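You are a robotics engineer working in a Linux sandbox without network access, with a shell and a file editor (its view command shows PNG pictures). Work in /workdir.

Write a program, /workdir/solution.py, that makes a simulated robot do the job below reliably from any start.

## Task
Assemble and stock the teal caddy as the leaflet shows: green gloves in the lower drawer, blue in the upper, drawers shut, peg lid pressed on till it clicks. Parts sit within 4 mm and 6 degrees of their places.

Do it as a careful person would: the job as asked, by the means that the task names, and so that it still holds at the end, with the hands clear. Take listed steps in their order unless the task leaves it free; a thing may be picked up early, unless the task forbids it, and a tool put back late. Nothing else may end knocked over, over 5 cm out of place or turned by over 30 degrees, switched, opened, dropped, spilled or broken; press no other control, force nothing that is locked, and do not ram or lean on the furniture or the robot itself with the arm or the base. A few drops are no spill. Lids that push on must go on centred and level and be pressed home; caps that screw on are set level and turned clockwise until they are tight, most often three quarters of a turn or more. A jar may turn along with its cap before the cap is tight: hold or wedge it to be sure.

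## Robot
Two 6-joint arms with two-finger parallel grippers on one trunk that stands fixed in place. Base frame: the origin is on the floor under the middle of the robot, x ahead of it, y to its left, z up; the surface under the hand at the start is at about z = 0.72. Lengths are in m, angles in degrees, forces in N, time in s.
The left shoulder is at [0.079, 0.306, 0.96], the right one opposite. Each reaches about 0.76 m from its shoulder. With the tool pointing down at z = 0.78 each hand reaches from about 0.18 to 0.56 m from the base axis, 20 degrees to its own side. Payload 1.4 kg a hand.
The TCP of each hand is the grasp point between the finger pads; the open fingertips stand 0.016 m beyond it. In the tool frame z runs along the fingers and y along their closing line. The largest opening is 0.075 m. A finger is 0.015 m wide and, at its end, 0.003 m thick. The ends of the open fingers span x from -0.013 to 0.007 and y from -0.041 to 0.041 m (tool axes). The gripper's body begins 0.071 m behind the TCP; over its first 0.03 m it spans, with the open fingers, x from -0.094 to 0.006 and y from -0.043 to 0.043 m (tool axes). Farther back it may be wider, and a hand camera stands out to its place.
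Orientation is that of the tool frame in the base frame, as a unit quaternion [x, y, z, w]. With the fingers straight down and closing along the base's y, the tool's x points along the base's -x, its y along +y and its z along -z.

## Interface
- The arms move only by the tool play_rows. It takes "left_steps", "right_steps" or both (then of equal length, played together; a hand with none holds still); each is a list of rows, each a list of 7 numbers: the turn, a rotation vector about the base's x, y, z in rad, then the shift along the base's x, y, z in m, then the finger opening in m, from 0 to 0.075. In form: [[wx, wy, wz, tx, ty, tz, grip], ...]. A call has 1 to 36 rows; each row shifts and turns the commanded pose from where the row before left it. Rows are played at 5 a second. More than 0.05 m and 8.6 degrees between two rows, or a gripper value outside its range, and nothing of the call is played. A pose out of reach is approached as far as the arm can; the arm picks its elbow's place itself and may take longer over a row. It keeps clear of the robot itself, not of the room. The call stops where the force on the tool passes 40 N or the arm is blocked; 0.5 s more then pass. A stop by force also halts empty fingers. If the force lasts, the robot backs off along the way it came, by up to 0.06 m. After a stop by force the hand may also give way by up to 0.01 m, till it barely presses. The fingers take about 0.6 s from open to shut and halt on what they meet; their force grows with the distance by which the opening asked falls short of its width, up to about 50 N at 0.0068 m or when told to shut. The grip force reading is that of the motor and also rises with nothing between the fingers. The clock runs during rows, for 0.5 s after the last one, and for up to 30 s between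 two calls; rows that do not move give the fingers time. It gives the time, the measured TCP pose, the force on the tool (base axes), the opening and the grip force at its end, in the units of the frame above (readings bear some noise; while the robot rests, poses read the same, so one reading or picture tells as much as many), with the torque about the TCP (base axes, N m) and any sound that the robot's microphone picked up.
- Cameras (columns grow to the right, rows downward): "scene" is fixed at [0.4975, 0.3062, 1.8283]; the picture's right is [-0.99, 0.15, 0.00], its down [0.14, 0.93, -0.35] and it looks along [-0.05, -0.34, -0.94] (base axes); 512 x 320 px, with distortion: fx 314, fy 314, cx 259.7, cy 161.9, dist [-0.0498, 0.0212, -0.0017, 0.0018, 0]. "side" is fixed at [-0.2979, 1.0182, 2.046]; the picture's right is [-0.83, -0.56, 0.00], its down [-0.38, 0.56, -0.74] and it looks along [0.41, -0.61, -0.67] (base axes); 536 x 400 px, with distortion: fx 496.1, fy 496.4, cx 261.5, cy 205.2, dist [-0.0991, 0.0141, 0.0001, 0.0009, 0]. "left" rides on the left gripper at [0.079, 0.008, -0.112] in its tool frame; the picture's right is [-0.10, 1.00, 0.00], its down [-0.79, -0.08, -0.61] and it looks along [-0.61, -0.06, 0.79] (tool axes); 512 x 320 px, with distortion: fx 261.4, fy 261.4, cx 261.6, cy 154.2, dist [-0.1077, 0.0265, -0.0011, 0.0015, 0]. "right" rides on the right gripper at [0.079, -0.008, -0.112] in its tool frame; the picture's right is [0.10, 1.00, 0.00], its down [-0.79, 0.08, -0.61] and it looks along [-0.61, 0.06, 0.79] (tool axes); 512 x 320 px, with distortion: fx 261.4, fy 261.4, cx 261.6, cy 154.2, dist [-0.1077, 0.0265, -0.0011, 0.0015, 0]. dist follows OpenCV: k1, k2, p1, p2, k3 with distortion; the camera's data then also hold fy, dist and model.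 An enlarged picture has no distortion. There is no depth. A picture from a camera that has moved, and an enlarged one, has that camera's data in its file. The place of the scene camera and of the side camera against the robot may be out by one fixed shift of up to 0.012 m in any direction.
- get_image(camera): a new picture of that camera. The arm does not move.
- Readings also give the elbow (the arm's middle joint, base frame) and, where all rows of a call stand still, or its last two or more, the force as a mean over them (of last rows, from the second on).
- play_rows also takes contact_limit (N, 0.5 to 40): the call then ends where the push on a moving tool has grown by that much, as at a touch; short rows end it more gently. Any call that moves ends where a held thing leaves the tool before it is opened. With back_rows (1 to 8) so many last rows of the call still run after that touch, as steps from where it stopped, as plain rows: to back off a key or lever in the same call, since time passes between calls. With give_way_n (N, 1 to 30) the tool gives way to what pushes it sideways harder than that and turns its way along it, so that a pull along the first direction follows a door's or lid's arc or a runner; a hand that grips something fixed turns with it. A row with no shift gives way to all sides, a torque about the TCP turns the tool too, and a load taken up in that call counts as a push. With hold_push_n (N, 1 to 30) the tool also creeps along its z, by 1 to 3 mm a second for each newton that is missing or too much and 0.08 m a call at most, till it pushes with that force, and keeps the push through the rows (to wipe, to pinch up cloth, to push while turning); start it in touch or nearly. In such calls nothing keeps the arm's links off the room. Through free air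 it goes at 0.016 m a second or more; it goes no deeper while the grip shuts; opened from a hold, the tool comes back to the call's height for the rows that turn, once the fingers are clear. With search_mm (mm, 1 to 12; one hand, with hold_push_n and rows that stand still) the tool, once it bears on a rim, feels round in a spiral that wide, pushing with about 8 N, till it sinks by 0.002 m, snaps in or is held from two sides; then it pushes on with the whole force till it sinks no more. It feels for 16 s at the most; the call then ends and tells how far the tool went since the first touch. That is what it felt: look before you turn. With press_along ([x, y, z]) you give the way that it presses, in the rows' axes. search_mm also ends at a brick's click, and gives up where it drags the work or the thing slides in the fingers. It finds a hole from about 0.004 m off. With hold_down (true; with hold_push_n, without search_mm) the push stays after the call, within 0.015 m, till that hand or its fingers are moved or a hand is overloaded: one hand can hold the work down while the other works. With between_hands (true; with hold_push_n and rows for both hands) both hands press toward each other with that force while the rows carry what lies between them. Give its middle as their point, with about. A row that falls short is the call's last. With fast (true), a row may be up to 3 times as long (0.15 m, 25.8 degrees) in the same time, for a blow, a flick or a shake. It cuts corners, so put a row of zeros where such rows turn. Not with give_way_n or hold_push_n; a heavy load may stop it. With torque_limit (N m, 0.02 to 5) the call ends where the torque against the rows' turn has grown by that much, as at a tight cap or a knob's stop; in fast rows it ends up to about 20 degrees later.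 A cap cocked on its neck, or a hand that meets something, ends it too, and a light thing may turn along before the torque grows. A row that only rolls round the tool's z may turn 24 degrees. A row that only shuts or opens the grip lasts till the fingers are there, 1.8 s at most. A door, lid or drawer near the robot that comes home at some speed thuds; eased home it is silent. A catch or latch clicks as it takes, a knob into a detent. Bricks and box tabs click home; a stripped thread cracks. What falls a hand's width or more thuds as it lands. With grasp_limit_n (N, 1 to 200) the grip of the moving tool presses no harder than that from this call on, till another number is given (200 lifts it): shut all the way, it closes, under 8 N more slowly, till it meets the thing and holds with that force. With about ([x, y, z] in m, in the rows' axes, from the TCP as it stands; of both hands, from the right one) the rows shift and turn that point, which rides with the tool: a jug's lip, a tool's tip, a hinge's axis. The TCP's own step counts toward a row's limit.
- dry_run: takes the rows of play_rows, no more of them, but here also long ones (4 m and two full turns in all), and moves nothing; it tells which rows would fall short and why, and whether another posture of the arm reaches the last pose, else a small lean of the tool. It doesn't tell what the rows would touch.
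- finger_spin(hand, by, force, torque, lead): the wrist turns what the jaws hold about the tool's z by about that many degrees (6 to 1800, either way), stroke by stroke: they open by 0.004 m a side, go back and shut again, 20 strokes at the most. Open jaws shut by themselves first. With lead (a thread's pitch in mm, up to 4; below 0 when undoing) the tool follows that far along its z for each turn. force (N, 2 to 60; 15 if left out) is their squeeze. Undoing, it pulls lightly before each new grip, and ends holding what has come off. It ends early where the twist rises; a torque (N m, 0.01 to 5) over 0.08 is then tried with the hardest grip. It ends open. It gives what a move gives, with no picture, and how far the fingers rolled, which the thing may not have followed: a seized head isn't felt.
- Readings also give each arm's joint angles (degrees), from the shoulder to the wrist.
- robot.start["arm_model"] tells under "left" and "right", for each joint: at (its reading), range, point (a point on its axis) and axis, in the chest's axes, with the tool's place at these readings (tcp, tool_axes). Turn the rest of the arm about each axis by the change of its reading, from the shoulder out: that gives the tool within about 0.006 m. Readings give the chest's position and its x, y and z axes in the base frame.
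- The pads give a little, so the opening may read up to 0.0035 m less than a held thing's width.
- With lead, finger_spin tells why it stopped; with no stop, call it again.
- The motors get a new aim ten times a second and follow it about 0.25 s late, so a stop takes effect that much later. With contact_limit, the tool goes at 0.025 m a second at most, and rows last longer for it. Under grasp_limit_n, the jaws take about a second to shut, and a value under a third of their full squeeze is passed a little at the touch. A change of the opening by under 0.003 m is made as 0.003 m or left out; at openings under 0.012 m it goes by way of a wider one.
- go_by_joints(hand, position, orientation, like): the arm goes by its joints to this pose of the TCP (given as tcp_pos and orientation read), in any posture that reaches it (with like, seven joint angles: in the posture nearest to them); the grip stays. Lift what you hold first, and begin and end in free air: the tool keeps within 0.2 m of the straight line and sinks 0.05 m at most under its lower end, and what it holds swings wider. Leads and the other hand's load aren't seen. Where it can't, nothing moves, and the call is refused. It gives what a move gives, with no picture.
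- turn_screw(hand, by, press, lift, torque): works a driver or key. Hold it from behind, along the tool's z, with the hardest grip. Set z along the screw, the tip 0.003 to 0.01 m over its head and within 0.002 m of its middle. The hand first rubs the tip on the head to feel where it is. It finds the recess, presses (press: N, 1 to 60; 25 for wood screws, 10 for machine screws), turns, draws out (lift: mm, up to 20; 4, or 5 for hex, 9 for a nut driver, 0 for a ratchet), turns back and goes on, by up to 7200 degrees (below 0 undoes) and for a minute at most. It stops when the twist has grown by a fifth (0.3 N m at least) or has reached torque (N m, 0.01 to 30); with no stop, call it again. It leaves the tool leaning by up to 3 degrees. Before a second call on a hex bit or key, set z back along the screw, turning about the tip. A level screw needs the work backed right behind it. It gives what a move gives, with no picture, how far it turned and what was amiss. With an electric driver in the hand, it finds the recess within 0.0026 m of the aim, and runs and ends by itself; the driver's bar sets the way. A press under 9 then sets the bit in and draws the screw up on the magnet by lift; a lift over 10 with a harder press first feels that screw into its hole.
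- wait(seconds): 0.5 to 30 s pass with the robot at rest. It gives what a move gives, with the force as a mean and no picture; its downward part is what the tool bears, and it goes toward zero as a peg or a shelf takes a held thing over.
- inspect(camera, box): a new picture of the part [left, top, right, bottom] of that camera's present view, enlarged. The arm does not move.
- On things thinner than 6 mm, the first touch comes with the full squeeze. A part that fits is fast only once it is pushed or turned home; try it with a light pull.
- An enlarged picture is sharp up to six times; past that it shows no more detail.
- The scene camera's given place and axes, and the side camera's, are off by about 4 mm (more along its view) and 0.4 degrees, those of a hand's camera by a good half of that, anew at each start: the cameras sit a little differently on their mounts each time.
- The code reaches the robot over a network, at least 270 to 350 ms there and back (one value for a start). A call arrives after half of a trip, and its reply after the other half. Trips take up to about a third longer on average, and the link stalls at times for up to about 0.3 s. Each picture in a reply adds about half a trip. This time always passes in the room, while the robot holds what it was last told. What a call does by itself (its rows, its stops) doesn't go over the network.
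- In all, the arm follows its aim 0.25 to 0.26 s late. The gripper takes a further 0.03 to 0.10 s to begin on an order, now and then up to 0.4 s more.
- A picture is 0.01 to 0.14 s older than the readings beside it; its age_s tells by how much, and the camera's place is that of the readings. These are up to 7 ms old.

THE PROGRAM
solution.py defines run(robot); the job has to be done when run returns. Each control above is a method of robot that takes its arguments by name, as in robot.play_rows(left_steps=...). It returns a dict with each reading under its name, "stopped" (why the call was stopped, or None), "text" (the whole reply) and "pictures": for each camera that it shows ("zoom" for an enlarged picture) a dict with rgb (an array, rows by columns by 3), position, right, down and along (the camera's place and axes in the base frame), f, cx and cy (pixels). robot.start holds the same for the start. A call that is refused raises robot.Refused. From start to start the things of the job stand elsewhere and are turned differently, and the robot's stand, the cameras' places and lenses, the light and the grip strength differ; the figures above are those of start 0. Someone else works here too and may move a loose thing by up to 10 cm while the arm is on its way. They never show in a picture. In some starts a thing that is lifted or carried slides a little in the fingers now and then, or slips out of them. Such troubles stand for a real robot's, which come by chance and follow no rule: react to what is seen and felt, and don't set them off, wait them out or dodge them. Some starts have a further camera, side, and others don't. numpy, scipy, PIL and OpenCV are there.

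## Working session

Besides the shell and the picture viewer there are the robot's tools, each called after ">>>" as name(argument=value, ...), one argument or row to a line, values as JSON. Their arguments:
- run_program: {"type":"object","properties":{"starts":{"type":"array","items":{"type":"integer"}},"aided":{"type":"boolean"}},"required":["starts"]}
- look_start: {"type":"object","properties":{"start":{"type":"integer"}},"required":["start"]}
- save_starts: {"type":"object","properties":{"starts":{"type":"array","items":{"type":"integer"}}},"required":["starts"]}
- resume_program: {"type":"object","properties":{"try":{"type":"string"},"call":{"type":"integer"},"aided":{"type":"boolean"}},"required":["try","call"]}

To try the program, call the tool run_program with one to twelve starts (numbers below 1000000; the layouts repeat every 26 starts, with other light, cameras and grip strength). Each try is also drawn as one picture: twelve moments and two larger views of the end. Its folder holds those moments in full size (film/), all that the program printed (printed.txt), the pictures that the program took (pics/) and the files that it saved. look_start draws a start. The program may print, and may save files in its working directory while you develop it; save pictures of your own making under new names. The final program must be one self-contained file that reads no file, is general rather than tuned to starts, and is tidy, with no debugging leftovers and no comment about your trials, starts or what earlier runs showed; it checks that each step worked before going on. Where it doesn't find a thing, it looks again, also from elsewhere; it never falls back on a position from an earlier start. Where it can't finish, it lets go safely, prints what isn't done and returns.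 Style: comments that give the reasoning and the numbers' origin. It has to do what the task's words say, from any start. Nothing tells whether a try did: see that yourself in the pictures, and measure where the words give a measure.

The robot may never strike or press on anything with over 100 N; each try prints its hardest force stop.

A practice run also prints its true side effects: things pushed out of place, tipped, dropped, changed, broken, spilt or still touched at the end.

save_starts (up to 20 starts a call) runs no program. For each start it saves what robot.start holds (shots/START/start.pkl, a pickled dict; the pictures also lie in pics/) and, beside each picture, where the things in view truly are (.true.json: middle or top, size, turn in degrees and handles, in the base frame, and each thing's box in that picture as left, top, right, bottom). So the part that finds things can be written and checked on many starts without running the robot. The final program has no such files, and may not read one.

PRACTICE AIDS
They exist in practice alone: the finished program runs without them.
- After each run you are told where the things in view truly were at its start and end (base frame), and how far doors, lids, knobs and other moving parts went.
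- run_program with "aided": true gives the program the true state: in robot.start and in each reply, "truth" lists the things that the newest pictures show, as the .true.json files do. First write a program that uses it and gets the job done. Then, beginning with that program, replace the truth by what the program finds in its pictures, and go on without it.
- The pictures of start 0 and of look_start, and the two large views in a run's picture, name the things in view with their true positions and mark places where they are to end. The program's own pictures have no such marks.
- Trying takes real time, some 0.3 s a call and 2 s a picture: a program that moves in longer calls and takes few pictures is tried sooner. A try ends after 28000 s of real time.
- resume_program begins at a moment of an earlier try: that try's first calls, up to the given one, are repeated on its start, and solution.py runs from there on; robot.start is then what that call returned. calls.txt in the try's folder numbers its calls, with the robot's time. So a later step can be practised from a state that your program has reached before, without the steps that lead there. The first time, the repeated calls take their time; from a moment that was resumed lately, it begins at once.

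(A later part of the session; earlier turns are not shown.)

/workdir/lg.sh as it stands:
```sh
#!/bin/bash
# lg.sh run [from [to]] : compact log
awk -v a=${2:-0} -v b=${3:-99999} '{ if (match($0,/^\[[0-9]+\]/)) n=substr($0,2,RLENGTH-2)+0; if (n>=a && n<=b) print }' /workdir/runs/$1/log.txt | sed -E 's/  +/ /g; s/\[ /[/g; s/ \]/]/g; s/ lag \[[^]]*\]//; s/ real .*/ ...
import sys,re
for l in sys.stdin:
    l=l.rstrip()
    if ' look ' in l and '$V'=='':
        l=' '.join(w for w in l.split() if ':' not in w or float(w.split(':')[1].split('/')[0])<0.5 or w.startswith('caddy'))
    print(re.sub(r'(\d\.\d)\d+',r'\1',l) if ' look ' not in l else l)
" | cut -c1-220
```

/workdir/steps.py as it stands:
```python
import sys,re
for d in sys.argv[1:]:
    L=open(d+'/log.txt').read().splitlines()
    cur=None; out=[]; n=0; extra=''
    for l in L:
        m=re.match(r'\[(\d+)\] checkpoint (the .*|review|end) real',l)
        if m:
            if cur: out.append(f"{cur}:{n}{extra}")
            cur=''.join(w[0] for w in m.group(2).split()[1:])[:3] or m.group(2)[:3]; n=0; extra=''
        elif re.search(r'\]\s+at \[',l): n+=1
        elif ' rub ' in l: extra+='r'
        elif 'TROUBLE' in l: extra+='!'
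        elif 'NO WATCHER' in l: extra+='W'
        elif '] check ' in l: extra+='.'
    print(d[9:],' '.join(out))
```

>>> run_program(
  starts=[273,274,275,276,277,278,279,280,281,282,283,284],
  aided=true,
)

```text
start 273: the program ran to its end; ended at 1272 s after 594 calls; force stops 0; side effects: none; picture: runs/046_start273/film.png
truly, at the start (base frame, m): long divider middle [0.62, -0.36, 0.753], turned 0.0 degrees; short divider middle [0.455, -0.22, 0.747], turned -90.0 degrees; short divider middle [0.455, -0.262, 0.747], turned -90.0 degrees; short divider middle [0.455, -0.304, 0.747], turned -90.0 degrees; white drawer middle [0.615, 0.17, 0.746], turned -90.0 degrees; white drawer middle [0.615, 0.043, 0.746], turned -90.0 degrees; green glove bundle middle [0.43, 0.175, 0.734], turned -90.0 degrees; blue glove bundle middle [0.43, 0.08, 0.734], turned -90.0 degrees; plaster tape roll middle [0.405, 0.0, 0.736], turned -90.0 degrees; pink lotion bottle middle [0.48, -0.485, 0.78], turned -90.0 degrees; red dressing carton middle [0.48, -0.405, 0.764], turned -90.0 degrees; brown antiseptic bottle middle [0.395, -0.355, 0.763], turned -90.0 degrees; yellow cotton bud tub middle [0.395, -0.42, 0.764], turned -90.0 degrees; purple gauze roll middle [0.395, -0.49, 0.761], turned -90.0 degrees; peg lid middle [0.625, -0.46, 0.746], turned -90.0 degrees; grey parts tray middle [0.53, -0.155, 0.729], turned -90.0 degrees
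truly, at the end (base frame, m): long divider middle [0.599, -0.198, 0.757], turned 90.0 degrees; short divider middle [0.562, -0.225, 0.751], turned -90.0 degrees; short divider middle [0.636, -0.199, 0.751], turned -90.0 degrees; short divider middle [0.562, -0.173, 0.751], turned -90.0 degrees; white drawer middle [0.582, -0.069, 0.8], turned -90.0 degrees; white drawer middle [0.587, -0.07, 0.75], turned -90.0 degrees; green glove bundle middle [0.596, -0.068, 0.742], turned -90.0 degrees; blue glove bundle middle [0.591, -0.07, 0.792], turned -91.0 degrees; plaster tape roll middle [0.598, -0.069, 0.846], turned -91.0 degrees; pink lotion bottle middle [0.636, -0.16, 0.784], turned -90.0 degrees; red dressing carton middle [0.637, -0.237, 0.768], turned -90.0 degrees; brown antiseptic bottle middle [0.562, -0.147, 0.767], turned -90.0 degrees; yellow cotton bud tub middle [0.56, -0.202, 0.768], turned -90.0 degrees; purple gauze roll middle [0.561, -0.25, 0.765], turned -90.0 degrees; peg lid middle [0.598, -0.07, 0.847], turned -90.0 degrees
[0] mode 2

start 274: the program ran to its end; ended at 1154 s after 494 calls; force stops 0; side effects: none; picture: runs/046_start274/film.png
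truly, at the start (base frame, m): long divider middle [0.57, -0.21, 0.753], turned 0.0 degrees; short divider middle [0.405, -0.07, 0.747], turned -90.0 degrees; short divider middle [0.405, -0.112, 0.747], turned -90.0 degrees; short divider middle [0.405, -0.154, 0.747], turned -90.0 degrees; white drawer middle [0.565, 0.32, 0.746], turned -90.0 degrees; white drawer middle [0.565, 0.193, 0.746], turned -90.0 degrees; green glove bundle middle [0.38, 0.325, 0.734], turned -90.0 degrees; blue glove bundle middle [0.38, 0.23, 0.734], turned -90.0 degrees; plaster tape roll middle [0.355, 0.15, 0.736], turned -90.0 degrees; pink lotion bottle middle [0.43, -0.335, 0.78], turned -90.0 degrees; red dressing carton middle [0.43, -0.255, 0.764], turned -90.0 degrees; brown antiseptic bottle middle [0.345, -0.205, 0.763], turned -90.0 degrees; yellow cotton bud tub middle [0.345, -0.27, 0.764], turned -90.0 degrees; purple gauze roll middle [0.345, -0.34, 0.761], turned -90.0 degrees; peg lid middle [0.575, -0.31, 0.746], turned -90.0 degrees; grey parts tray middle [0.48, -0.005, 0.729], turned -90.0 degrees
truly, at the end (base frame, m): long divider middle [0.587, -0.081, 0.757], turned 90.0 degrees; short divider middle [0.55, -0.107, 0.751], turned -90.0 degrees; short divider middle [0.624, -0.08, 0.751], turned -90.0 degrees; short divider middle [0.55, -0.055, 0.751], turned -90.0 degrees; white drawer middle [0.574, 0.049, 0.75], turned -90.0 degrees; white drawer middle [0.574, 0.046, 0.8], turned -89.0 degrees; green glove bundle middle [0.585, 0.048, 0.742], turned -90.0 degrees; blue glove bundle middle [0.583, 0.051, 0.792], turned -90.0 degrees; plaster tape roll middle [0.585, 0.048, 0.846], turned -91.0 degrees; pink lotion bottle middle [0.623, -0.04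, 0.784], turned -90.0 degrees; red dressing carton middle [0.624, -0.118, 0.768], turned -89.0 degrees; brown antiseptic bottle middle [0.548, -0.027, 0.767], turned -90.0 degrees; yellow cotton bud tub middle [0.548, -0.082, 0.768], turned -90.0 degrees; purple gauze roll middle [0.55, -0.132, 0.765], turned -90.0 degrees; peg lid middle [0.585, 0.048, 0.847], turned -90.0 degrees
[0] mode 2

start 275: the program ran to its end; ended at 1236 s after 576 calls; force stops 0; side effects: none; picture: runs/046_start275/film.png
truly, at the start (base frame, m): long divider middle [0.62, -0.26, 0.753], turned 0.0 degrees; short divider middle [0.455, -0.12, 0.747], turned -90.0 degrees; short divider middle [0.455, -0.162, 0.747], turned -90.0 degrees; short divider middle [0.455, -0.204, 0.747], turned -90.0 degrees; white drawer middle [0.615, 0.27, 0.746], turned -90.0 degrees; white drawer middle [0.615, 0.143, 0.746], turned -90.0 degrees; green glove bundle middle [0.43, 0.275, 0.734], turned -90.0 degrees; blue glove bundle middle [0.43, 0.18, 0.734], turned -90.0 degrees; plaster tape roll middle [0.405, 0.1, 0.736], turned -90.0 degrees; pink lotion bottle middle [0.48, -0.385, 0.78], turned -90.0 degrees; red dressing carton middle [0.48, -0.305, 0.764], turned -90.0 degrees; brown antiseptic bottle middle [0.395, -0.255, 0.763], turned -90.0 degrees; yellow cotton bud tub middle [0.395, -0.32, 0.764], turned -90.0 degrees; purple gauze roll middle [0.395, -0.39, 0.761], turned -90.0 degrees; peg lid middle [0.625, -0.36, 0.746], turned -90.0 degrees; grey parts tray middle [0.53, -0.055, 0.729], turned -90.0 degrees
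truly, at the end (base frame, m): long divider middle [0.585, -0.104, 0.757], turned 90.0 degrees; short divider middle [0.547, -0.13, 0.751], turned -90.0 degrees; short divider middle [0.622, -0.103, 0.751], turned -90.0 degrees; short divider middle [0.549, -0.077, 0.751], turned -90.0 degrees; white drawer middle [0.573, 0.027, 0.75], turned -90.0 degrees; white drawer middle [0.573, 0.024, 0.8], turned -90.0 degrees; green glove bundle middle [0.585, 0.026, 0.742], turned -91.0 degrees; blue glove bundle middle [0.584, 0.025, 0.792], turned -90.0 degrees; plaster tape roll middle [0.584, 0.026, 0.846], turned -89.0 degrees; pink lotion bottle middle [0.625, -0.062, 0.784], turned -90.0 degrees; red dressing carton middle [0.622, -0.142, 0.768], turned -90.0 degrees; brown antiseptic bottle middle [0.547, -0.052, 0.767], turned -90.0 degrees; yellow cotton bud tub middle [0.547, -0.105, 0.768], turned -90.0 degrees; purple gauze roll middle [0.548, -0.156, 0.765], turned -90.0 degrees; peg lid middle [0.584, 0.025, 0.847], turned -90.0 degrees
[0] mode 0
Attempt 1 at the lower drawer: the part does not sit right.

start 276: the program ran to its end; ended at 1162 s after 532 calls; force stops 0; side effects: none; picture: runs/046_start276/film.png
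truly, at the start (base frame, m): long divider middle [0.62, -0.21, 0.753], turned 0.0 degrees; short divider middle [0.455, -0.07, 0.747], turned -90.0 degrees; short divider middle [0.455, -0.112, 0.747], turned -90.0 degrees; short divider middle [0.455, -0.154, 0.747], turned -90.0 degrees; white drawer middle [0.615, 0.32, 0.746], turned -90.0 degrees; white drawer middle [0.615, 0.193, 0.746], turned -90.0 degrees; green glove bundle middle [0.43, 0.325, 0.734], turned -90.0 degrees; blue glove bundle middle [0.43, 0.23, 0.734], turned -90.0 degrees; plaster tape roll middle [0.405, 0.15, 0.736], turned -90.0 degrees; pink lotion bottle middle [0.48, -0.335, 0.78], turned -90.0 degrees; red dressing carton middle [0.48, -0.255, 0.764], turned -90.0 degrees; brown antiseptic bottle middle [0.395, -0.205, 0.763], turned -90.0 degrees; yellow cotton bud tub middle [0.395, -0.27, 0.764], turned -90.0 degrees; purple gauze roll middle [0.395, -0.34, 0.761], turned -90.0 degrees; peg lid middle [0.625, -0.31, 0.746], turned -90.0 degrees; grey parts tray middle [0.53, -0.005, 0.729], turned -90.0 degrees
truly, at the end (base frame, m): long divider middle [0.583, -0.076, 0.757], turned 90.0 degrees; short divider middle [0.546, -0.102, 0.751], turned -90.0 degrees; short divider middle [0.62, -0.077, 0.751], turned -89.0 degrees; short divider middle [0.546, -0.051, 0.751], turned -89.0 degrees; white drawer middle [0.57, 0.052, 0.75], turned -90.0 degrees; white drawer middle [0.57, 0.052, 0.8], turned -89.0 degrees; green glove bundle middle [0.577, 0.057, 0.742], turned -89.0 degrees; blue glove bundle middle [0.581, 0.053, 0.792], turned -90.0 degrees; plaster tape roll middle [0.581, 0.053, 0.846], turned -89.0 degrees; pink lotion bottle middle [0.619, -0.036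, 0.784], turned -89.0 degrees; red dressing carton middle [0.62, -0.115, 0.768], turned -90.0 degrees; brown antiseptic bottle middle [0.546, -0.024, 0.767], turned -91.0 degrees; yellow cotton bud tub middle [0.546, -0.077, 0.768], turned -90.0 degrees; purple gauze roll middle [0.546, -0.129, 0.765], turned -90.0 degrees; peg lid middle [0.581, 0.052, 0.847], turned -90.0 degrees
[0] mode 1

start 277: the program ran to its end; ended at 1205 s after 550 calls; force stops 0; side effects: none; picture: runs/046_start277/film.png
truly, at the start (base frame, m): long divider middle [0.67, -0.31, 0.753], turned 0.0 degrees; short divider middle [0.505, -0.17, 0.747], turned -90.0 degrees; short divider middle [0.505, -0.212, 0.747], turned -90.0 degrees; short divider middle [0.505, -0.254, 0.747], turned -90.0 degrees; white drawer middle [0.665, 0.22, 0.746], turned -90.0 degrees; white drawer middle [0.665, 0.093, 0.746], turned -90.0 degrees; green glove bundle middle [0.48, 0.225, 0.734], turned -90.0 degrees; blue glove bundle middle [0.48, 0.13, 0.734], turned -90.0 degrees; plaster tape roll middle [0.455, 0.05, 0.736], turned -90.0 degrees; pink lotion bottle middle [0.53, -0.435, 0.78], turned -90.0 degrees; red dressing carton middle [0.53, -0.355, 0.764], turned -90.0 degrees; brown antiseptic bottle middle [0.445, -0.305, 0.763], turned -90.0 degrees; yellow cotton bud tub middle [0.445, -0.37, 0.764], turned -90.0 degrees; purple gauze roll middle [0.445, -0.44, 0.761], turned -90.0 degrees; peg lid middle [0.675, -0.41, 0.746], turned -90.0 degrees
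truly, at the end (base frame, m): long divider middle [0.64, -0.159, 0.757], turned 90.0 degrees; short divider middle [0.603, -0.184, 0.751], turned -91.0 degrees; short divider middle [0.677, -0.159, 0.751], turned -90.0 degrees; short divider middle [0.604, -0.132, 0.751], turned -90.0 degrees; white drawer middle [0.629, -0.03, 0.75], turned -90.0 degrees; white drawer middle [0.621, -0.029, 0.8], turned -91.0 degrees; green glove bundle middle [0.638, -0.031, 0.742], turned -91.0 degrees; blue glove bundle middle [0.632, -0.03, 0.792], turned -91.0 degrees; plaster tape roll middle [0.642, -0.031, 0.846], turned -90.0 degrees; pink lotion bottle middle [0.681, -0.118, 0.784], turned -90.0 degrees; red dressing carton middle [0.677, -0.198, 0.768], turned -91.0 degrees; brown antiseptic bottle middle [0.605, -0.109, 0.767], turned -91.0 degrees; yellow cotton bud tub middle [0.602, -0.16, 0.768], turned -91.0 degrees; purple gauze roll middle [0.603, -0.209, 0.765], turned -91.0 degrees; peg lid middle [0.64, -0.031, 0.847], turned -90.0 degrees
[0] mode 2

start 278: the program ran to its end; ended at 1117 s after 504 calls; force stops 0; side effects: none; picture: runs/046_start278/film.png
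truly, at the start (base frame, m): long divider middle [0.57, -0.26, 0.753], turned 0.0 degrees; short divider middle [0.405, -0.12, 0.747], turned -90.0 degrees; short divider middle [0.405, -0.162, 0.747], turned -90.0 degrees; short divider middle [0.405, -0.204, 0.747], turned -90.0 degrees; white drawer middle [0.565, 0.27, 0.746], turned -90.0 degrees; white drawer middle [0.565, 0.143, 0.746], turned -90.0 degrees; green glove bundle middle [0.38, 0.275, 0.734], turned -90.0 degrees; blue glove bundle middle [0.38, 0.18, 0.734], turned -90.0 degrees; plaster tape roll middle [0.355, 0.1, 0.736], turned -90.0 degrees; pink lotion bottle middle [0.43, -0.385, 0.78], turned -90.0 degrees; red dressing carton middle [0.43, -0.305, 0.764], turned -90.0 degrees; brown antiseptic bottle middle [0.345, -0.255, 0.763], turned -90.0 degrees; yellow cotton bud tub middle [0.345, -0.32, 0.764], turned -90.0 degrees; purple gauze roll middle [0.345, -0.39, 0.761], turned -90.0 degrees; peg lid middle [0.575, -0.36, 0.746], turned -90.0 degrees; grey parts tray middle [0.48, -0.055, 0.729], turned -90.0 degrees
truly, at the end (base frame, m): long divider middle [0.583, -0.093, 0.757], turned 91.0 degrees; short divider middle [0.547, -0.12, 0.751], turned -89.0 degrees; short divider middle [0.62, -0.093, 0.751], turned -88.0 degrees; short divider middle [0.546, -0.068, 0.751], turned -89.0 degrees; white drawer middle [0.568, 0.034, 0.75], turned -89.0 degrees; white drawer middle [0.565, 0.035, 0.8], turned -89.0 degrees; green glove bundle middle [0.575, 0.037, 0.742], turned -84.0 degrees; blue glove bundle middle [0.576, 0.035, 0.792], turned -89.0 degrees; plaster tape roll middle [0.58, 0.036, 0.846], turned -94.0 degrees; pink lotion bottle middle [0.619, -0.054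, 0.784], turned -89.0 degrees; red dressing carton middle [0.622, -0.132, 0.768], turned -89.0 degrees; brown antiseptic bottle middle [0.546, -0.043, 0.767], turned -90.0 degrees; yellow cotton bud tub middle [0.545, -0.096, 0.768], turned -89.0 degrees; purple gauze roll middle [0.548, -0.146, 0.765], turned -89.0 degrees; peg lid middle [0.58, 0.035, 0.847], turned -88.0 degrees
[0] mode 2

start 279: the program ran to its end; ended at 1175 s after 554 calls; force stops 0; side effects: none; picture: runs/046_start279/film.png
truly, at the start (base frame, m): long divider middle [0.67, -0.31, 0.753], turned 0.0 degrees; short divider middle [0.505, -0.17, 0.747], turned -90.0 degrees; short divider middle [0.505, -0.212, 0.747], turned -90.0 degrees; short divider middle [0.505, -0.254, 0.747], turned -90.0 degrees; white drawer middle [0.665, 0.22, 0.746], turned -90.0 degrees; white drawer middle [0.665, 0.093, 0.746], turned -90.0 degrees; green glove bundle middle [0.48, 0.225, 0.734], turned -90.0 degrees; blue glove bundle middle [0.48, 0.13, 0.734], turned -90.0 degrees; plaster tape roll middle [0.455, 0.05, 0.736], turned -90.0 degrees; pink lotion bottle middle [0.53, -0.435, 0.78], turned -90.0 degrees; red dressing carton middle [0.53, -0.355, 0.764], turned -90.0 degrees; brown antiseptic bottle middle [0.445, -0.305, 0.763], turned -90.0 degrees; yellow cotton bud tub middle [0.445, -0.37, 0.764], turned -90.0 degrees; purple gauze roll middle [0.445, -0.44, 0.761], turned -90.0 degrees; peg lid middle [0.675, -0.41, 0.746], turned -90.0 degrees
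truly, at the end (base frame, m): long divider middle [0.636, -0.157, 0.757], turned 90.0 degrees; short divider middle [0.599, -0.183, 0.751], turned -90.0 degrees; short divider middle [0.672, -0.157, 0.751], turned -90.0 degrees; short divider middle [0.599, -0.131, 0.751], turned -90.0 degrees; white drawer middle [0.625, -0.027, 0.8], turned -90.0 degrees; white drawer middle [0.625, -0.027, 0.75], turned -90.0 degrees; green glove bundle middle [0.634, -0.029, 0.742], turned -91.0 degrees; blue glove bundle middle [0.634, -0.03, 0.792], turned -93.0 degrees; plaster tape roll middle [0.635, -0.028, 0.846], turned -88.0 degrees; pink lotion bottle middle [0.674, -0.118, 0.784], turned -90.0 degrees; red dressing carton middle [0.676, -0.197, 0.768], turned -89.0 degrees; brown antiseptic bottle middle [0.598, -0.105, 0.767], turned -90.0 degrees; yellow cotton bud tub middle [0.597, -0.159, 0.768], turned -90.0 degrees; purple gauze roll middle [0.596, -0.207, 0.765], turned -90.0 degrees; peg lid middle [0.636, -0.029, 0.847], turned -91.0 degrees
[0] mode 1

start 280: the program ran to its end; ended at 1468 s after 631 calls; force stops 0; side effects: none; picture: runs/046_start280/film.png
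truly, at the start (base frame, m): long divider middle [0.62, -0.21, 0.753], turned 0.0 degrees; short divider middle [0.455, -0.07, 0.747], turned -90.0 degrees; short divider middle [0.455, -0.112, 0.747], turned -90.0 degrees; short divider middle [0.455, -0.154, 0.747], turned -90.0 degrees; white drawer middle [0.615, 0.32, 0.746], turned -90.0 degrees; white drawer middle [0.615, 0.193, 0.746], turned -90.0 degrees; green glove bundle middle [0.43, 0.325, 0.734], turned -90.0 degrees; blue glove bundle middle [0.43, 0.23, 0.734], turned -90.0 degrees; plaster tape roll middle [0.405, 0.15, 0.736], turned -90.0 degrees; pink lotion bottle middle [0.48, -0.335, 0.78], turned -90.0 degrees; red dressing carton middle [0.48, -0.255, 0.764], turned -90.0 degrees; brown antiseptic bottle middle [0.395, -0.205, 0.763], turned -90.0 degrees; yellow cotton bud tub middle [0.395, -0.27, 0.764], turned -90.0 degrees; purple gauze roll middle [0.395, -0.34, 0.761], turned -90.0 degrees; peg lid middle [0.625, -0.31, 0.746], turned -90.0 degrees; grey parts tray middle [0.53, -0.005, 0.729], turned -90.0 degrees
truly, at the end (base frame, m): long divider middle [0.586, -0.086, 0.757], turned 90.0 degrees; short divider middle [0.549, -0.113, 0.751], turned -90.0 degrees; short divider middle [0.623, -0.087, 0.751], turned -90.0 degrees; short divider middle [0.549, -0.061, 0.751], turned -90.0 degrees; white drawer middle [0.573, 0.04, 0.8], turned -90.0 degrees; white drawer middle [0.574, 0.041, 0.75], turned -90.0 degrees; green glove bundle middle [0.583, 0.041, 0.742], turned -90.0 degrees; blue glove bundle middle [0.583, 0.042, 0.792], turned -89.0 degrees; plaster tape roll middle [0.585, 0.041, 0.846], turned -89.0 degrees; pink lotion bottle middle [0.623, -0.049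, 0.784], turned -90.0 degrees; red dressing carton middle [0.623, -0.125, 0.768], turned -90.0 degrees; brown antiseptic bottle middle [0.547, -0.035, 0.767], turned -90.0 degrees; yellow cotton bud tub middle [0.547, -0.087, 0.768], turned -90.0 degrees; purple gauze roll middle [0.549, -0.14, 0.765], turned -90.0 degrees; peg lid middle [0.585, 0.042, 0.847], turned -89.0 degrees
[0] mode 1
Attempt 1 at the peg lid: the lid does not click.

start 281: the program ran to its end; ended at 1116 s after 482 calls; force stops 0; side effects: none; picture: runs/046_start281/film.png
truly, at the start (base frame, m): long divider middle [0.57, -0.21, 0.753], turned 0.0 degrees; short divider middle [0.405, -0.07, 0.747], turned -90.0 degrees; short divider middle [0.405, -0.112, 0.747], turned -90.0 degrees; short divider middle [0.405, -0.154, 0.747], turned -90.0 degrees; white drawer middle [0.565, 0.32, 0.746], turned -90.0 degrees; white drawer middle [0.565, 0.193, 0.746], turned -90.0 degrees; green glove bundle middle [0.38, 0.325, 0.734], turned -90.0 degrees; blue glove bundle middle [0.38, 0.23, 0.734], turned -90.0 degrees; plaster tape roll middle [0.355, 0.15, 0.736], turned -90.0 degrees; pink lotion bottle middle [0.43, -0.335, 0.78], turned -90.0 degrees; red dressing carton middle [0.43, -0.255, 0.764], turned -90.0 degrees; brown antiseptic bottle middle [0.345, -0.205, 0.763], turned -90.0 degrees; yellow cotton bud tub middle [0.345, -0.27, 0.764], turned -90.0 degrees; purple gauze roll middle [0.345, -0.34, 0.761], turned -90.0 degrees; peg lid middle [0.575, -0.31, 0.746], turned -90.0 degrees; grey parts tray middle [0.48, -0.005, 0.729], turned -90.0 degrees
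truly, at the end (base frame, m): long divider middle [0.578, -0.077, 0.757], turned 90.0 degrees; short divider middle [0.541, -0.052, 0.751], turned -90.0 degrees; short divider middle [0.615, -0.078, 0.751], turned -90.0 degrees; short divider middle [0.541, -0.104, 0.751], turned -90.0 degrees; white drawer middle [0.566, 0.05, 0.8], turned -90.0 degrees; white drawer middle [0.566, 0.05, 0.75], turned -90.0 degrees; green glove bundle middle [0.577, 0.053, 0.742], turned -92.0 degrees; blue glove bundle middle [0.575, 0.052, 0.792], turned -89.0 degrees; plaster tape roll middle [0.577, 0.05, 0.846], turned -90.0 degrees; pink lotion bottle middle [0.619, -0.038, 0.784], turned -90.0 degrees; red dressing carton middle [0.617, -0.119, 0.768], turned -90.0 degrees; brown antiseptic bottle middle [0.54, -0.025, 0.767], turned -90.0 degrees; yellow cotton bud tub middle [0.539, -0.078, 0.768], turned -89.0 degrees; purple gauze roll middle [0.543, -0.131, 0.765], turned -90.0 degrees; peg lid middle [0.578, 0.05, 0.847], turned -90.0 degrees; loose stack of plastic gloves middle [0.584, -0.498, 0.723], its own corners [[0.527, -0.431, 0.722], [0.524, -0.564, 0.723], [0.664, -0.554, 0.723], [0.644, -0.423, 0.722]], 100% lying open
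[0] mode 2

start 282: the program ran to its end; ended at 1221 s after 536 calls; force stops 0; side effects: none; picture: runs/046_start282/film.png
truly, at the start (base frame, m): long divider middle [0.67, -0.21, 0.753], turned 0.0 degrees; short divider middle [0.505, -0.07, 0.747], turned -90.0 degrees; short divider middle [0.505, -0.112, 0.747], turned -90.0 degrees; short divider middle [0.505, -0.154, 0.747], turned -90.0 degrees; white drawer middle [0.665, 0.32, 0.746], turned -90.0 degrees; white drawer middle [0.665, 0.193, 0.746], turned -90.0 degrees; green glove bundle middle [0.48, 0.325, 0.734], turned -90.0 degrees; blue glove bundle middle [0.48, 0.23, 0.734], turned -90.0 degrees; plaster tape roll middle [0.455, 0.15, 0.736], turned -90.0 degrees; pink lotion bottle middle [0.53, -0.335, 0.78], turned -90.0 degrees; red dressing carton middle [0.53, -0.255, 0.764], turned -90.0 degrees; brown antiseptic bottle middle [0.445, -0.205, 0.763], turned -90.0 degrees; yellow cotton bud tub middle [0.445, -0.27, 0.764], turned -90.0 degrees; purple gauze roll middle [0.445, -0.34, 0.761], turned -90.0 degrees; peg lid middle [0.675, -0.31, 0.746], turned -90.0 degrees; grey parts tray middle [0.58, -0.005, 0.729], turned -90.0 degrees
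truly, at the end (base frame, m): long divider middle [0.632, -0.085, 0.757], turned 90.0 degrees; short divider middle [0.595, -0.111, 0.751], turned -90.0 degrees; short divider middle [0.67, -0.085, 0.751], turned -90.0 degrees; short divider middle [0.596, -0.059, 0.751], turned -90.0 degrees; white drawer middle [0.621, 0.044, 0.8], turned -90.0 degrees; white drawer middle [0.621, 0.043, 0.75], turned -90.0 degrees; green glove bundle middle [0.627, 0.049, 0.742], turned -92.0 degrees; blue glove bundle middle [0.631, 0.043, 0.792], turned -90.0 degrees; plaster tape roll middle [0.632, 0.045, 0.846], turned -91.0 degrees; pink lotion bottle middle [0.671, -0.044, 0.784], turned -90.0 degrees; red dressing carton middle [0.669, -0.122, 0.768], turned -90.0 degrees; brown antiseptic bottle middle [0.595, -0.032, 0.767], turned -90.0 degrees; yellow cotton bud tub middle [0.595, -0.087, 0.768], turned -90.0 degrees; purple gauze roll middle [0.595, -0.135, 0.765], turned -89.0 degrees; peg lid middle [0.632, 0.043, 0.847], turned -90.0 degrees
[0] mode 1

start 283: the program ran to its end; ended at 1279 s after 574 calls; force stops 0; side effects: none; picture: runs/046_start283/film.png
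truly, at the start (base frame, m): long divider middle [0.67, -0.21, 0.753], turned 0.0 degrees; short divider middle [0.505, -0.07, 0.747], turned -90.0 degrees; short divider middle [0.505, -0.112, 0.747], turned -90.0 degrees; short divider middle [0.505, -0.154, 0.747], turned -90.0 degrees; white drawer middle [0.665, 0.32, 0.746], turned -90.0 degrees; white drawer middle [0.665, 0.193, 0.746], turned -90.0 degrees; green glove bundle middle [0.48, 0.325, 0.734], turned -90.0 degrees; blue glove bundle middle [0.48, 0.23, 0.734], turned -90.0 degrees; plaster tape roll middle [0.455, 0.15, 0.736], turned -90.0 degrees; pink lotion bottle middle [0.53, -0.335, 0.78], turned -90.0 degrees; red dressing carton middle [0.53, -0.255, 0.764], turned -90.0 degrees; brown antiseptic bottle middle [0.445, -0.205, 0.763], turned -90.0 degrees; yellow cotton bud tub middle [0.445, -0.27, 0.764], turned -90.0 degrees; purple gauze roll middle [0.445, -0.34, 0.761], turned -90.0 degrees; peg lid middle [0.675, -0.31, 0.746], turned -90.0 degrees; grey parts tray middle [0.58, -0.005, 0.729], turned -90.0 degrees
truly, at the end (base frame, m): long divider middle [0.629, -0.081, 0.757], turned 90.0 degrees; short divider middle [0.592, -0.055, 0.751], turned -90.0 degrees; short divider middle [0.665, -0.081, 0.751], turned -90.0 degrees; short divider middle [0.591, -0.107, 0.751], turned -90.0 degrees; white drawer middle [0.617, 0.048, 0.8], turned -90.0 degrees; white drawer middle [0.617, 0.048, 0.75], turned -90.0 degrees; green glove bundle middle [0.628, 0.05, 0.742], turned -89.0 degrees; blue glove bundle middle [0.628, 0.052, 0.792], turned -90.0 degrees; plaster tape roll middle [0.627, 0.048, 0.846], turned -90.0 degrees; pink lotion bottle middle [0.667, -0.041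, 0.784], turned -90.0 degrees; red dressing carton middle [0.665, -0.118, 0.768], turned -90.0 degrees; brown antiseptic bottle middle [0.592, -0.028, 0.767], turned -90.0 degrees; yellow cotton bud tub middle [0.592, -0.081, 0.768], turned -91.0 degrees; purple gauze roll middle [0.592, -0.133, 0.765], turned -90.0 degrees; peg lid middle [0.628, 0.048, 0.847], turned -90.0 degrees
[0] mode 1
Attempt 1 at the lower drawer: the drawer is not where it was.

start 284: the program ran to its end; ended at 1203 s after 555 calls; force stops 0; side effects: none; picture: runs/046_start284/film.png
truly, at the start (base frame, m): long divider middle [0.62, -0.21, 0.753], turned 0.0 degrees; short divider middle [0.455, -0.07, 0.747], turned -90.0 degrees; short divider middle [0.455, -0.112, 0.747], turned -90.0 degrees; short divider middle [0.455, -0.154, 0.747], turned -90.0 degrees; white drawer middle [0.615, 0.32, 0.746], turned -90.0 degrees; white drawer middle [0.615, 0.193, 0.746], turned -90.0 degrees; green glove bundle middle [0.43, 0.325, 0.734], turned -90.0 degrees; blue glove bundle middle [0.43, 0.23, 0.734], turned -90.0 degrees; plaster tape roll middle [0.405, 0.15, 0.736], turned -90.0 degrees; pink lotion bottle middle [0.48, -0.335, 0.78], turned -90.0 degrees; red dressing carton middle [0.48, -0.255, 0.764], turned -90.0 degrees; brown antiseptic bottle middle [0.395, -0.205, 0.763], turned -90.0 degrees; yellow cotton bud tub middle [0.395, -0.27, 0.764], turned -90.0 degrees; purple gauze roll middle [0.395, -0.34, 0.761], turned -90.0 degrees; peg lid middle [0.625, -0.31, 0.746], turned -90.0 degrees; grey parts tray middle [0.53, -0.005, 0.729], turned -90.0 degrees
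truly, at the end (base frame, m): long divider middle [0.589, -0.076, 0.757], turned 90.0 degrees; short divider middle [0.553, -0.051, 0.751], turned -90.0 degrees; short divider middle [0.627, -0.076, 0.751], turned -90.0 degrees; short divider middle [0.553, -0.102, 0.751], turned -90.0 degrees; white drawer middle [0.578, 0.051, 0.8], turned -90.0 degrees; white drawer middle [0.578, 0.053, 0.75], turned -90.0 degrees; green glove bundle middle [0.586, 0.054, 0.742], turned -90.0 degrees; blue glove bundle middle [0.588, 0.052, 0.792], turned -90.0 degrees; plaster tape roll middle [0.588, 0.051, 0.846], turned -91.0 degrees; pink lotion bottle middle [0.629, -0.037, 0.784], turned -90.0 degrees; red dressing carton middle [0.626, -0.114, 0.768], turned -90.0 degrees; brown antiseptic bottle middle [0.554, -0.024, 0.767], turned -90.0 degrees; yellow cotton bud tub middle [0.552, -0.077, 0.768], turned -90.0 degrees; purple gauze roll middle [0.552, -0.13, 0.765], turned -90.0 degrees; peg lid middle [0.589, 0.052, 0.847], turned -90.0 degrees
[0] mode 0
Attempt 1 at the lower drawer: the part does not sit right.
```

```bash
cd /workdir; python3 endst.py runs/046_start*; python3 chk.py runs/046_start*; for s in 273 274 277 278 281; do echo == $s; grep -A30 "spoilt" runs/046_start$s/log.txt | grep "spoilt\|check \|TROUBLE" | cut -c1-200; done
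```

```text
046_start273 drawer(-5,1) green(-2,2) blue(-7,0) yellow(-2,-3)
046_start274 blue(-2,3) brown(-1,2)
046_start275 pink(3,2)
046_start276 green(-4,5)
046_start277 drawer(-8,1) blue(-8,0) brown(2,-2) pink(4,2)
046_start278 drawer(-4,0) green(-5,2) blue(-4,-0)
046_start279 purple(-3,2) yellow(-2,-2) red(3,-1)
046_start280 
046_start281 green(-1,3) blue(-3,2) red(2,-2) pink(4,1)
046_start282 green(-5,6) pink(2,2)
046_start283 blue(-0,4)
046_start284 green(-3,2) pink(2,0)
long [-0.   0.2] [0.3 0.4] 1.1
short [0.1 0. ] [0.4 0.4] 1.4
drawer [-1.   0.2] [2. 1.] 8.4
lid [-0.1 -0.1] [0.1 0.2] 0.6
green [-2.2  1.7] [1.8 2. ] 7.7
blue [-2.6  0.7] [2.5 1.5] 8.2
tape [-0.3  0.3] [0.7 0.9] 1.9
purple [-0.4  0.4] [1.1 1.2] 3.4
yellow [-1.1 -1. ] [0.8 0.9] 3.7
brown [0.1 0.3] [1.1 1.1] 2.8
red [0.3 0.3] [1.2 1.1] 3.4
pink [1.5 0.6] [1.6 1.1] 4.4
046_start273 592 the upper drawer [-2.6  0.2  0.2 -0.3 -0.2 -0.3] 0.74 43 later off [-9  0 -1] tilt 0
046_start274 492 the lower drawer [ 2.   0.2  0.4 -0.2 -0.4 -0.4] 0.86 41 later off [-2 -1 -1] tilt 0
046_start274 493 the upper drawer [ 2.4  0.2 -0.   0.2  0.1  0.5] 0.78 44 first off [-1  1 -1] tilt 0
046_start275 241 the lower drawer [-4.5  0.   1.3 -0.1 -0.1 -0.6] 0.76 123 first off [ 0 -2  0] tilt 0
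046_start277 545 the upper drawer [-4.2  0.5  0.2 -0.2  0.1 -0.7] 0.58 45 first off [-4 -4 -1] tilt 0
046_start277 547 the upper drawer [-4.1  0.1  0.3 -0.4 -0.3 -0.8] 0.64 46 later off [-4 -5 -1] tilt 0
046_start277 549 the upper drawer [-2.4  0.   0.4 -0.4 -0.6 -0.8] 0.61 32 later off [-2 -5 -1] tilt 0
046_start278 502 the lower drawer [ 2.   0.3  0.5 -0.2 -0.4  0.1] 0.85 38 later off [ 9 -6 -1] tilt 0
046_start278 503 the upper drawer [-1.9  0.2 -0.1 -0.   0.3 -0.5] 0.75 48 first off [ 8 -7 -1] tilt 0
046_start279 553 the upper drawer [ 1.8 -0.3 -0.3 -0.1  0.4 -0.9] 0.71 41 first off [ 0 -5 -1] tilt 0
046_start280 627 the upper drawer [-6.4  1.9 -6.1  0.5  3.3  0.3] 0.67 28 first off [-8  9 -2] tilt 0
046_start281 481 the upper drawer [ 1.9  0.3 -0.2  0.1  0.2  0.2] 0.83 44 first off [-4 -2 -1] tilt 0
046_start282 534 the upper drawer [ 2.  -0.1  0.2 -0.2 -0.1 -0.2] 0.71 30 first off [-1  3 -1] tilt 0
046_start284 216 the lower drawer [-4.6  0.   0.2 -0.2 -0.5 -0.6] 0.83 91 first off [-2 -5 -1] tilt 0
046_start284 551 the upper drawer [-2.9 -0.  -7.7 -0.   2.7  0.2] 0.64 29 first off [-6 -4 -4] tilt 0
046_start284 554 the upper drawer [ 2.3  0.1  0.1 -0.1 -0.3  0.1] 0.81 43 later off [-2 -4 -1] tilt 0
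205
the long divider 12 pts [ 90.7 115.5 136.2] sup [0.94 0.96 0.97] mean [ 0.7 -0.2  0.7 -0.3 -0.   0.1] sd [0.3 0.3 0.1 0.1 0.  0.1]
the back divider 12 pts [32.2 35.  42. ] sup [0.79 0.81 0.83] mean [0.2 0.1 0.5 0.  0.1 0.2] sd [0.2 0.2 0.1 0.1 0.1 0. ]
the front right divider 12 pts [40.6 54.  59.8] sup [0.8  0.82 0.84] mean [ 0.6 -0.1  0.5 -0.1  0.1 -0. ] sd [0.2 0.2 0.1 0.1 0.1 0.1]
the front left divider 12 pts [30.2 33.  43. ] sup [0.82 0.83 0.86] mean [ 0.6  0.1  0.6  0.   0.1 -0.1] sd [0.2 0.2 0.1 0.1 0.1 0.1]
the lower drawer 26 pts [  0.   87.  136.5] sup [0.   0.81 0.87] mean [-0.3  0.   0.9 -0.1 -0.3 -0.3] sd [1.6 0.3 0.5 0.3 0.2 0.2]
the green gloves 12 pts [46.7 84.5 89.9] sup [0.9  0.93 0.94] mean [-1.3  1.4 -0.5 -0.1 -0.3 -0.1] sd [0.9 1.9 0.4 0.3 0.2 0.9]
the upper drawer 24 pts [ 25.6 109.5 193.2] sup [0.6  0.8  0.88] mean [-0.5  0.2  0.5  0.2  0.2 -0.1] sd [2.  0.7 2.5 0.2 0.9 0.3]
the blue gloves 12 pts [70.  75.5 77. ] sup [0.91 0.94 0.95] mean [ 0.6  0.9  0.8  0.1 -0.3 -0.1] sd [0.7 1.3 0.3 0.1 0.1 0.6]
the tape roll 12 pts [183.6 200.5 225.1] sup [0.91 0.94 0.96] mean [-0.5  0.4  1.7  0.1  0.   0. ] sd [0.7 0.7 0.2 0.1 0.1 0. ]
the purple gauze roll 12 pts [169.1 174.  189.6] sup [0.8  0.84 0.87] mean [ 0.3  0.3  1.2  0.   0.1 -0. ] sd [0.9 0.8 0.1 0.2 0.1 0. ]
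the yellow tub 12 pts [74.2 82.5 85.9] sup [0.71 0.76 0.83] mean [ 0.1 -1.3  0.1  0.1 -0.7 -0. ] sd [0.8 0.8 0.1 0.3 0.2 0. ]
the brown bottle 12 pts [ 94.3 101.  122.5] sup [0.74 0.76 0.83] mean [ 0.4  0.   1.  -0.1  0.2  0. ] sd [0.8 0.8 0.3 0.2 0.3 0. ]
the red carton 12 pts [60.2 65.  71.5] sup [0.81 0.86 0.89] mean [ 1.  -0.1  0.6 -0.3  0.   0.2] sd [0.8 0.8 0.1 0.1 0.2 0.1]
the pink bottle 12 pts [ 82.3 108.  118.4] sup [0.6  0.64 0.66] mean [ 0.7  0.8 -0.1  0.  -0.3 -0. ] sd [0.8 0.9 0.2 0.2 0.6 0. ]
== 273
[584] spoilt [([582, -69, 800], -90.0, 0), ([587, -70, 750], -90.0, 0)]
[585] check the lower drawer [-0. -0.  0.  0.  0.  0.] 0.00/0 off [-10   0   0] tilt 0
[587] check the lower drawer [ 1.64 -0.12  0.28 -0.24 -0.36 -0.45] 0.89/40 off [-9  1 -1] tilt 0
[588] check the upper drawer [-0. -0.  0.  0.  0.  0.] 0.00/0 off [-5 -1 -1] tilt 0
[592] check the upper drawer [-2.61  0.16  0.25 -0.3  -0.21 -0.31] 0.74/43 off [-9  0 -1] tilt 0
== 274
[489] spoilt [([574, 49, 750], -90.0, 0), ([574, 46, 800], -89.0, 0)]
[490] check the lower drawer [-0.  0.  0.  0.  0.  0.] 0.00/0 off [-3  0 -1] tilt 0
[492] check the lower drawer [ 2.02  0.18  0.41 -0.21 -0.41 -0.45] 0.86/41 off [-2 -1 -1] tilt 0
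[493] check the upper drawer [ 2.43  0.23 -0.05  0.25  0.12  0.47] 0.78/44 off [-1  1 -1] tilt 0
== 277
[541] spoilt [([629, -30, 750], -90.0, 0), ([621, -29, 800], -91.0, 0)]
[542] check the lower drawer [ 0. -0. -0.  0.  0.  0.] 0.00/0 off [-7 -4 -1] tilt 0
[544] check the lower drawer [ 1.21  0.44  0.14 -0.09 -0.35  0.11] 0.68/34 off [-6 -4 -1] tilt 0
[545] check the upper drawer [-4.16  0.52  0.16 -0.16  0.1  -0.71] 0.58/45 off [-4 -4 -1] tilt 0
[547] check the upper drawer [-4.09  0.14  0.32 -0.42 -0.32 -0.77] 0.64/46 off [-4 -5 -1] tilt 0
[549] check the upper drawer [-2.38  0.04  0.41 -0.38 -0.62 -0.76] 0.61/32 off [-2 -5 -1] tilt 0
== 278
[499] spoilt [([568, 34, 750], -89.0, 0), ([565, 35, 800], -89.0, 0)]
[500] check the lower drawer [-0. -0. -0.  0.  0.  0.] 0.00/0 off [ 6 -6  0] tilt 0
[502] check the lower drawer [ 1.99  0.31  0.47 -0.2  -0.42  0.11] 0.85/38 off [ 9 -6 -1] tilt 0
[503] check the upper drawer [-1.92  0.16 -0.08 -0.04  0.31 -0.46] 0.75/48 off [ 8 -7 -1] tilt 0
== 281
[477] spoilt [([566, 50, 800], -90.0, 0), ([566, 50, 750], -90.0, 0)]
[478] check the lower drawer [-0.  0.  0.  0.  0.  0.] 0.00/0 off [-7 -1 -1] tilt 0
[480] check the lower drawer [ 1.73 -0.16  0.31 -0.08 -0.3  -0.57] 0.86/38 off [-5 -1 -1] tilt 0
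[481] check the upper drawer [ 1.94  0.34 -0.18  0.14  0.23  0.18] 0.83/44 off [-4 -2 -1] tilt 0
```

```bash
cd /workdir && python3 steps.py runs/046_start280 runs/046_start283 | cut -c1-200; n=$(grep -m1 "checkpoint the peg lid" runs/046_start280/log.txt | sed -E 's/\[([0-9]+)\].*/\1/'); ./lg.sh 046_start280 $n $((n+110)) | grep -v "route top\| look " | cut -c1-170
```

```text
start280 ld:6. bd:5r. frd:4. fld:5. ld:9. gg:3. ud:7. bg:3. pl:31! tr:5. pgr:7. yt:6. bb:10. rc:7. pb:6. rev:0...
start283 ld:6. bd:8. frd:6. fld:4. ld:8!. gg:4. ud:7. bg:7. pl:3 tr:4. pgr:7. yt:8. bb:8. rc:6. pb:7. rev:0..
[294] check the blue gloves [0.6 0.4 0.7 0.0 -0.1 0.6] 0.9/77 off [-3 5 -1] tilt 0
[294] checkpoint the peg lid
[294] plan the peg lid right 0.0 turn 0.0 last 0.0 at [0. 0. 33.] azimuth 50 tilt 50
[295] l tcp [199.0 448.0 959.7] F [1.3, 0.9, 0.2] op 61.5
[296] l tcp [546.8 221.1 953.8] F [-2.2, -0.5, -1.0] op 61.5
[297] watch 0.9 0.9 [546.2 222.4 952.9]
[298] r tcp [626.5 -305.9 805.5] F [-0.3, 0.2, 0.0] op 40.1
[300] r tcp [623.4 -303.7 778.0] F [-2.7, -0.4, 1.8] op 40.1
[302] r tcp [621.5 -303.7 753.8] F [-4.2, 0.6, 1.2] op 40.1
[303] r tcp [623.4 -305.2 755.1] F [-1.2, 1.1, 0.0] op 40.1
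[304] r tcp [624.4 -303.2 757.3] F [1.7, -1.0, -0.4] op 40.1
[305] r tcp [624.4 -303.4 757.3] F [-0.7, 0.2, -0.1] op 21.0
[306] r tcp [579.6 45.3 882.1] F [-1.2, -1.5, -0.6] op 21.0
[308] at [-3.2 -6.0 24.8 -2.3 2.4 0.2] in hand [1.7 0. -2.2 -0.1 2.9 -0.1] off [-4 6 0] tilt 4
[309] r tcp [580.2 49.0 864.4] F [0.7, 1.3, -1.4] op 21.0
[311] at [-1.2 -1.8 6.7 -0.6 0.5 0.1] in hand [1.9 0. -2.5 -0.2 3.3 -0.2] off [-4 6 0] tilt 1
[312] r tcp [581.9 51.2 868.0] F [1.4, 1.5, -0.3] op 21.0
[314] at [0.6 1.2 10.4 -0.3 0.2 -0.0] in hand [1.5 -0.0 -2.2 -0.2 3.7 -0.3] off [-4 5 0] tilt 0
[315] r tcp [582.3 48.6 865.9] F [4.8, 3.5, -1.2] op 21.0
[317] at [-0.9 1.4 7.9 0.6 0.1 0.2] in hand [2.2 0. -2.6 -0.2 3.1 -0.3] off [-3 3 0] tilt 1
[318] r tcp [581.9 52.5 869.9] F [-3.4, -2.2, -0.9] op 21.0
[320] at [1.5 2.1 13.1 -0.4 0.0 -0.0] in hand [1.4 0.0 -2.2 -0.3 3.7 -0.4] off [-4 5 0] tilt 0
[321] r tcp [584.6 51.2 861.5] F [-2.6, -1.6, 0.1] op 21.0
[323] at [3.2 4.2 4.8 0.9 -0.7 0.3] in hand [1.7 0.0 -2.0 -0.4 3.6 -0.4] off [-4 4 0] tilt 2
[324] r tcp [580.7 51.0 860.6] F [-3.6, -2.1, 1.3] op 21.0
[326] at [-0.4 1.5 3.9 0.7 -0.1 0.1] in hand [1.8 0.0 -2.8 -0.4 3.6 -0.4] off [-4 5 0] tilt 1
[327] r tcp [586.9 51.6 861.8] F [0.1, -0.5, 1.5] op 21.0
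[329] at [6.3 1.5 4.6 1.1 -1.4 -0.6] in hand [1.9 0.0 -3.0 -0.5 3.4 -0.5] off [-5 5 0] tilt 2
[330] r tcp [581.4 52.1 861.4] F [-3.1, -0.6, 0.7] op 21.0
[331] r tcp [579.8 53.3 861.8] F [4.1, 2.3, -2.8] op 21.2
[332] r tcp [582.7 50.4 866.6] F [-0.2, -0.6, -0.8] op 21.2
[334] at [0.8 2.2 9.1 1.0 -0.6 0.0] in hand [1.7 0.0 -2.4 -0.5 2.1 -0.5] off [-4 4 0] tilt 2
[335] r tcp [582.2 50.3 868.5] F [-0.4, -0.8, -0.7] op 21.2
[337] at [1.2 0.5 11.0 0.2 -0.3 -0.3] in hand [1.5 0.0 -2.3 -0.5 2.1 -0.5] off [-4 6 0] tilt 1
[338] r tcp [581.8 50.4 867.1] F [-1.8, -1.4, -1.6] op 21.2
[340] at [0.3 0.8 10.0 0.2 0.0 0.1] in hand [1.6 0.0 -2.3 -0.6 2.0 -0.5] off [-4 6 0] tilt 1
[341] r tcp [585.9 52.4 861.8] F [-0.1, 0.1, 2.1] op 21.2
[343] at [4.8 3.3 4.8 0.5 -1.1 0.7] in hand [1.7 0.0 -2.5 -0.6 2.1 -0.5] off [-4 5 0] tilt 2
[344] r tcp [584.9 53.5 863.] F [1.4, 2.1, -1.2] op 21.2
[346] at [4.6 3.0 5.0 0.7 -1.2 0.2] in hand [1.9 0.1 -2.6 -0.7 2.0 -0.5] off [-5 5 0] tilt 2
[347] r tcp [581.8 50.8 861.2] F [-6.9, -2.7, 1.6] op 21.2
[349] at [-0.9 1.9 4.1 0.3 -0.0 0.8] in hand [2.0 0.1 -2.7 -0.7 1.9 -0.6] off [-3 4 0] tilt 1
[350] r tcp [587.6 52.3 862.3] F [2.7, 2.0, 1.3] op 21.2
[351] r tcp [589.0 53.0 864.4] F [2.5, 1.2, -1.2] op 21.2
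[352] r tcp [584.2 49.0 864.3] F [5.5, 3.2, -2.1] op 21.2
[354] at [2.2 0.5 7.0 0.9 -0.8 0.0] in hand [1.9 0.1 -2.5 -0.7 0.7 -0.6] off [-4 5 1] tilt 1
[355] r tcp [582.2 50.4 869.7] F [0.6, 0.2, -1.4] op 21.2
[357] at [0.3 -0.3 12.6 -0.1 -0.0 -0.5] in hand [1.8 0.1 -2.8 -0.8 0.7 -0.7] off [-4 6 0] tilt 0
[358] r tcp [585.4 54.9 862.1] F [-1.5, -0.4, 1.2] op 21.2
[360] at [4.1 5.3 5.3 0.5 -0.9 0.8] in hand [1.8 0.1 -2.6 -0.8 0.7 -0.7] off [-4 5 0] tilt 1
[361] r tcp [584.8 53.8 862.2] F [-3.5, -1.9, 1.3] op 21.2
[363] at [4.2 3.4 5.3 0.8 -1.0 -0.0] in hand [1.7 0.1 -2.6 -0.8 0.6 -0.8] off [-5 6 0] tilt 2
[364] r tcp [581.7 51.9 861.7] F [-4.7, -2.5, 1.6] op 21.2
[366] at [-0.5 1.7 4.6 0.1 0.1 0.4] in hand [1.9 0.1 -2.6 -0.9 0.7 -0.8] off [-3 5 0] tilt 0
[367] r tcp [586.6 53.4 862.4] F [0.4, -0.2, 1.1] op 21.2
[368] r tcp [586.8 53.7 863.2] F [-4.3, -3.7, -1.2] op 21.2
[368] TROUBLE the lid does not click
[368] checkpoint trouble
[369] l tcp [544.6 218.7 954.2] F [-3.4, -1.1, -1.4] op 68.7
[370] r tcp [587.7 53.8 864.4] F [-1.0, -0.6, -1.2] op 21.2
[371] l tcp [199.6 450.4 959.3] F [-0.3, -1.7, -0.1] op 68.7
[372] r tcp [201.6 -451. 960.1] F [1.1, 0.1, -0.1] op 21.2
[378] plan the peg lid right 0.0 turn 0.0 last 0.0 at [2.2 2.3 32.8] azimuth 49 tilt 51
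[379] l tcp [551.8 208.9 973.9] F [-2.3, 0.2, -1.8] op 68.7
[380] watch 0.9 0.9 [550.3 210.7 972.8]
[381] r tcp [583.7 49.6 883.6] F [-0.9, -0.8, 0.0] op 21.2
[383] at [0.6 -0.7 27.1 0.1 0.2 0.2] in hand [-0.6 0.0 -0.6 -0.0 -0.3 -0.0] off [-4 6 1] tilt 1
[384] r tcp [582.2 48.8 864.1] F [0.1, 0.0, -1.3] op 21.2
[386] at [-1.3 -2.1 7.4 -0.3 0.4 -0.0] in hand [-0.4 0.0 -0.9 -0.1 -0.3 -0.0] off [-4 5 0] tilt 0
[387] r tcp [584.3 52.0 866.7] F [-4.1, -3.4, -1.3] op 21.2
[389] at [1.3 1.1 10.8 0.3 -0.2 -0.2] in hand [-0.8 0.1 -0.8 -0.1 -0.3 -0.1] off [-4 6 1] tilt 1
[390] r tcp [584.1 51.7 867.4] F [2.0, -0.3, -0.3] op 21.2
[392] at [1.1 0.9 10.9 -0.2 -0.1 0.4] in hand [-0.8 0.1 -0.3 -0.2 -0.3 -0.1] off [-4 6 1] tilt 0
[393] r tcp [588.9 53.4 861.4] F [1.0, 0.8, 2.5] op 21.2
[395] at [6. 5.2 5.2 1.4 -1.1 0.1] in hand [-0.8 0.1 -0.1 -0.3 -0.4 -0.2] off [-4 6 0] tilt 2
[396] r tcp [582.4 50.9 861.2] F [-3.1, -1.0, 1.6] op 21.2
[398] at [-0.9 1.3 4.1 0.5 -0.1 0.1] in hand [-0.4 0.1 -0.2 -0.3 -0.4 -0.2] off [-4 5 0] tilt 1
[399] r tcp [582.7 52.1 860.9] F [-4.8, -3.5, 1.6] op 21.2
[401] at [-1.2 1.6 3.8 0.8 -0.2 0.3] in hand [0.1 0.1 -0.5 -0.4 -0.9 -0.3] off [-4 4 0] tilt 1
[402] r tcp [588.6 51.3 861.2] F [0.5, -0.7, 1.0] op 21.2
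[403] r tcp [591.2 51.7 865.1] F [5.0, 3.3, 0.1] op 21.0
[404] r tcp [585.2 50.6 864.8] F [-0.7, 0.5, -0.9] op 21.0
```

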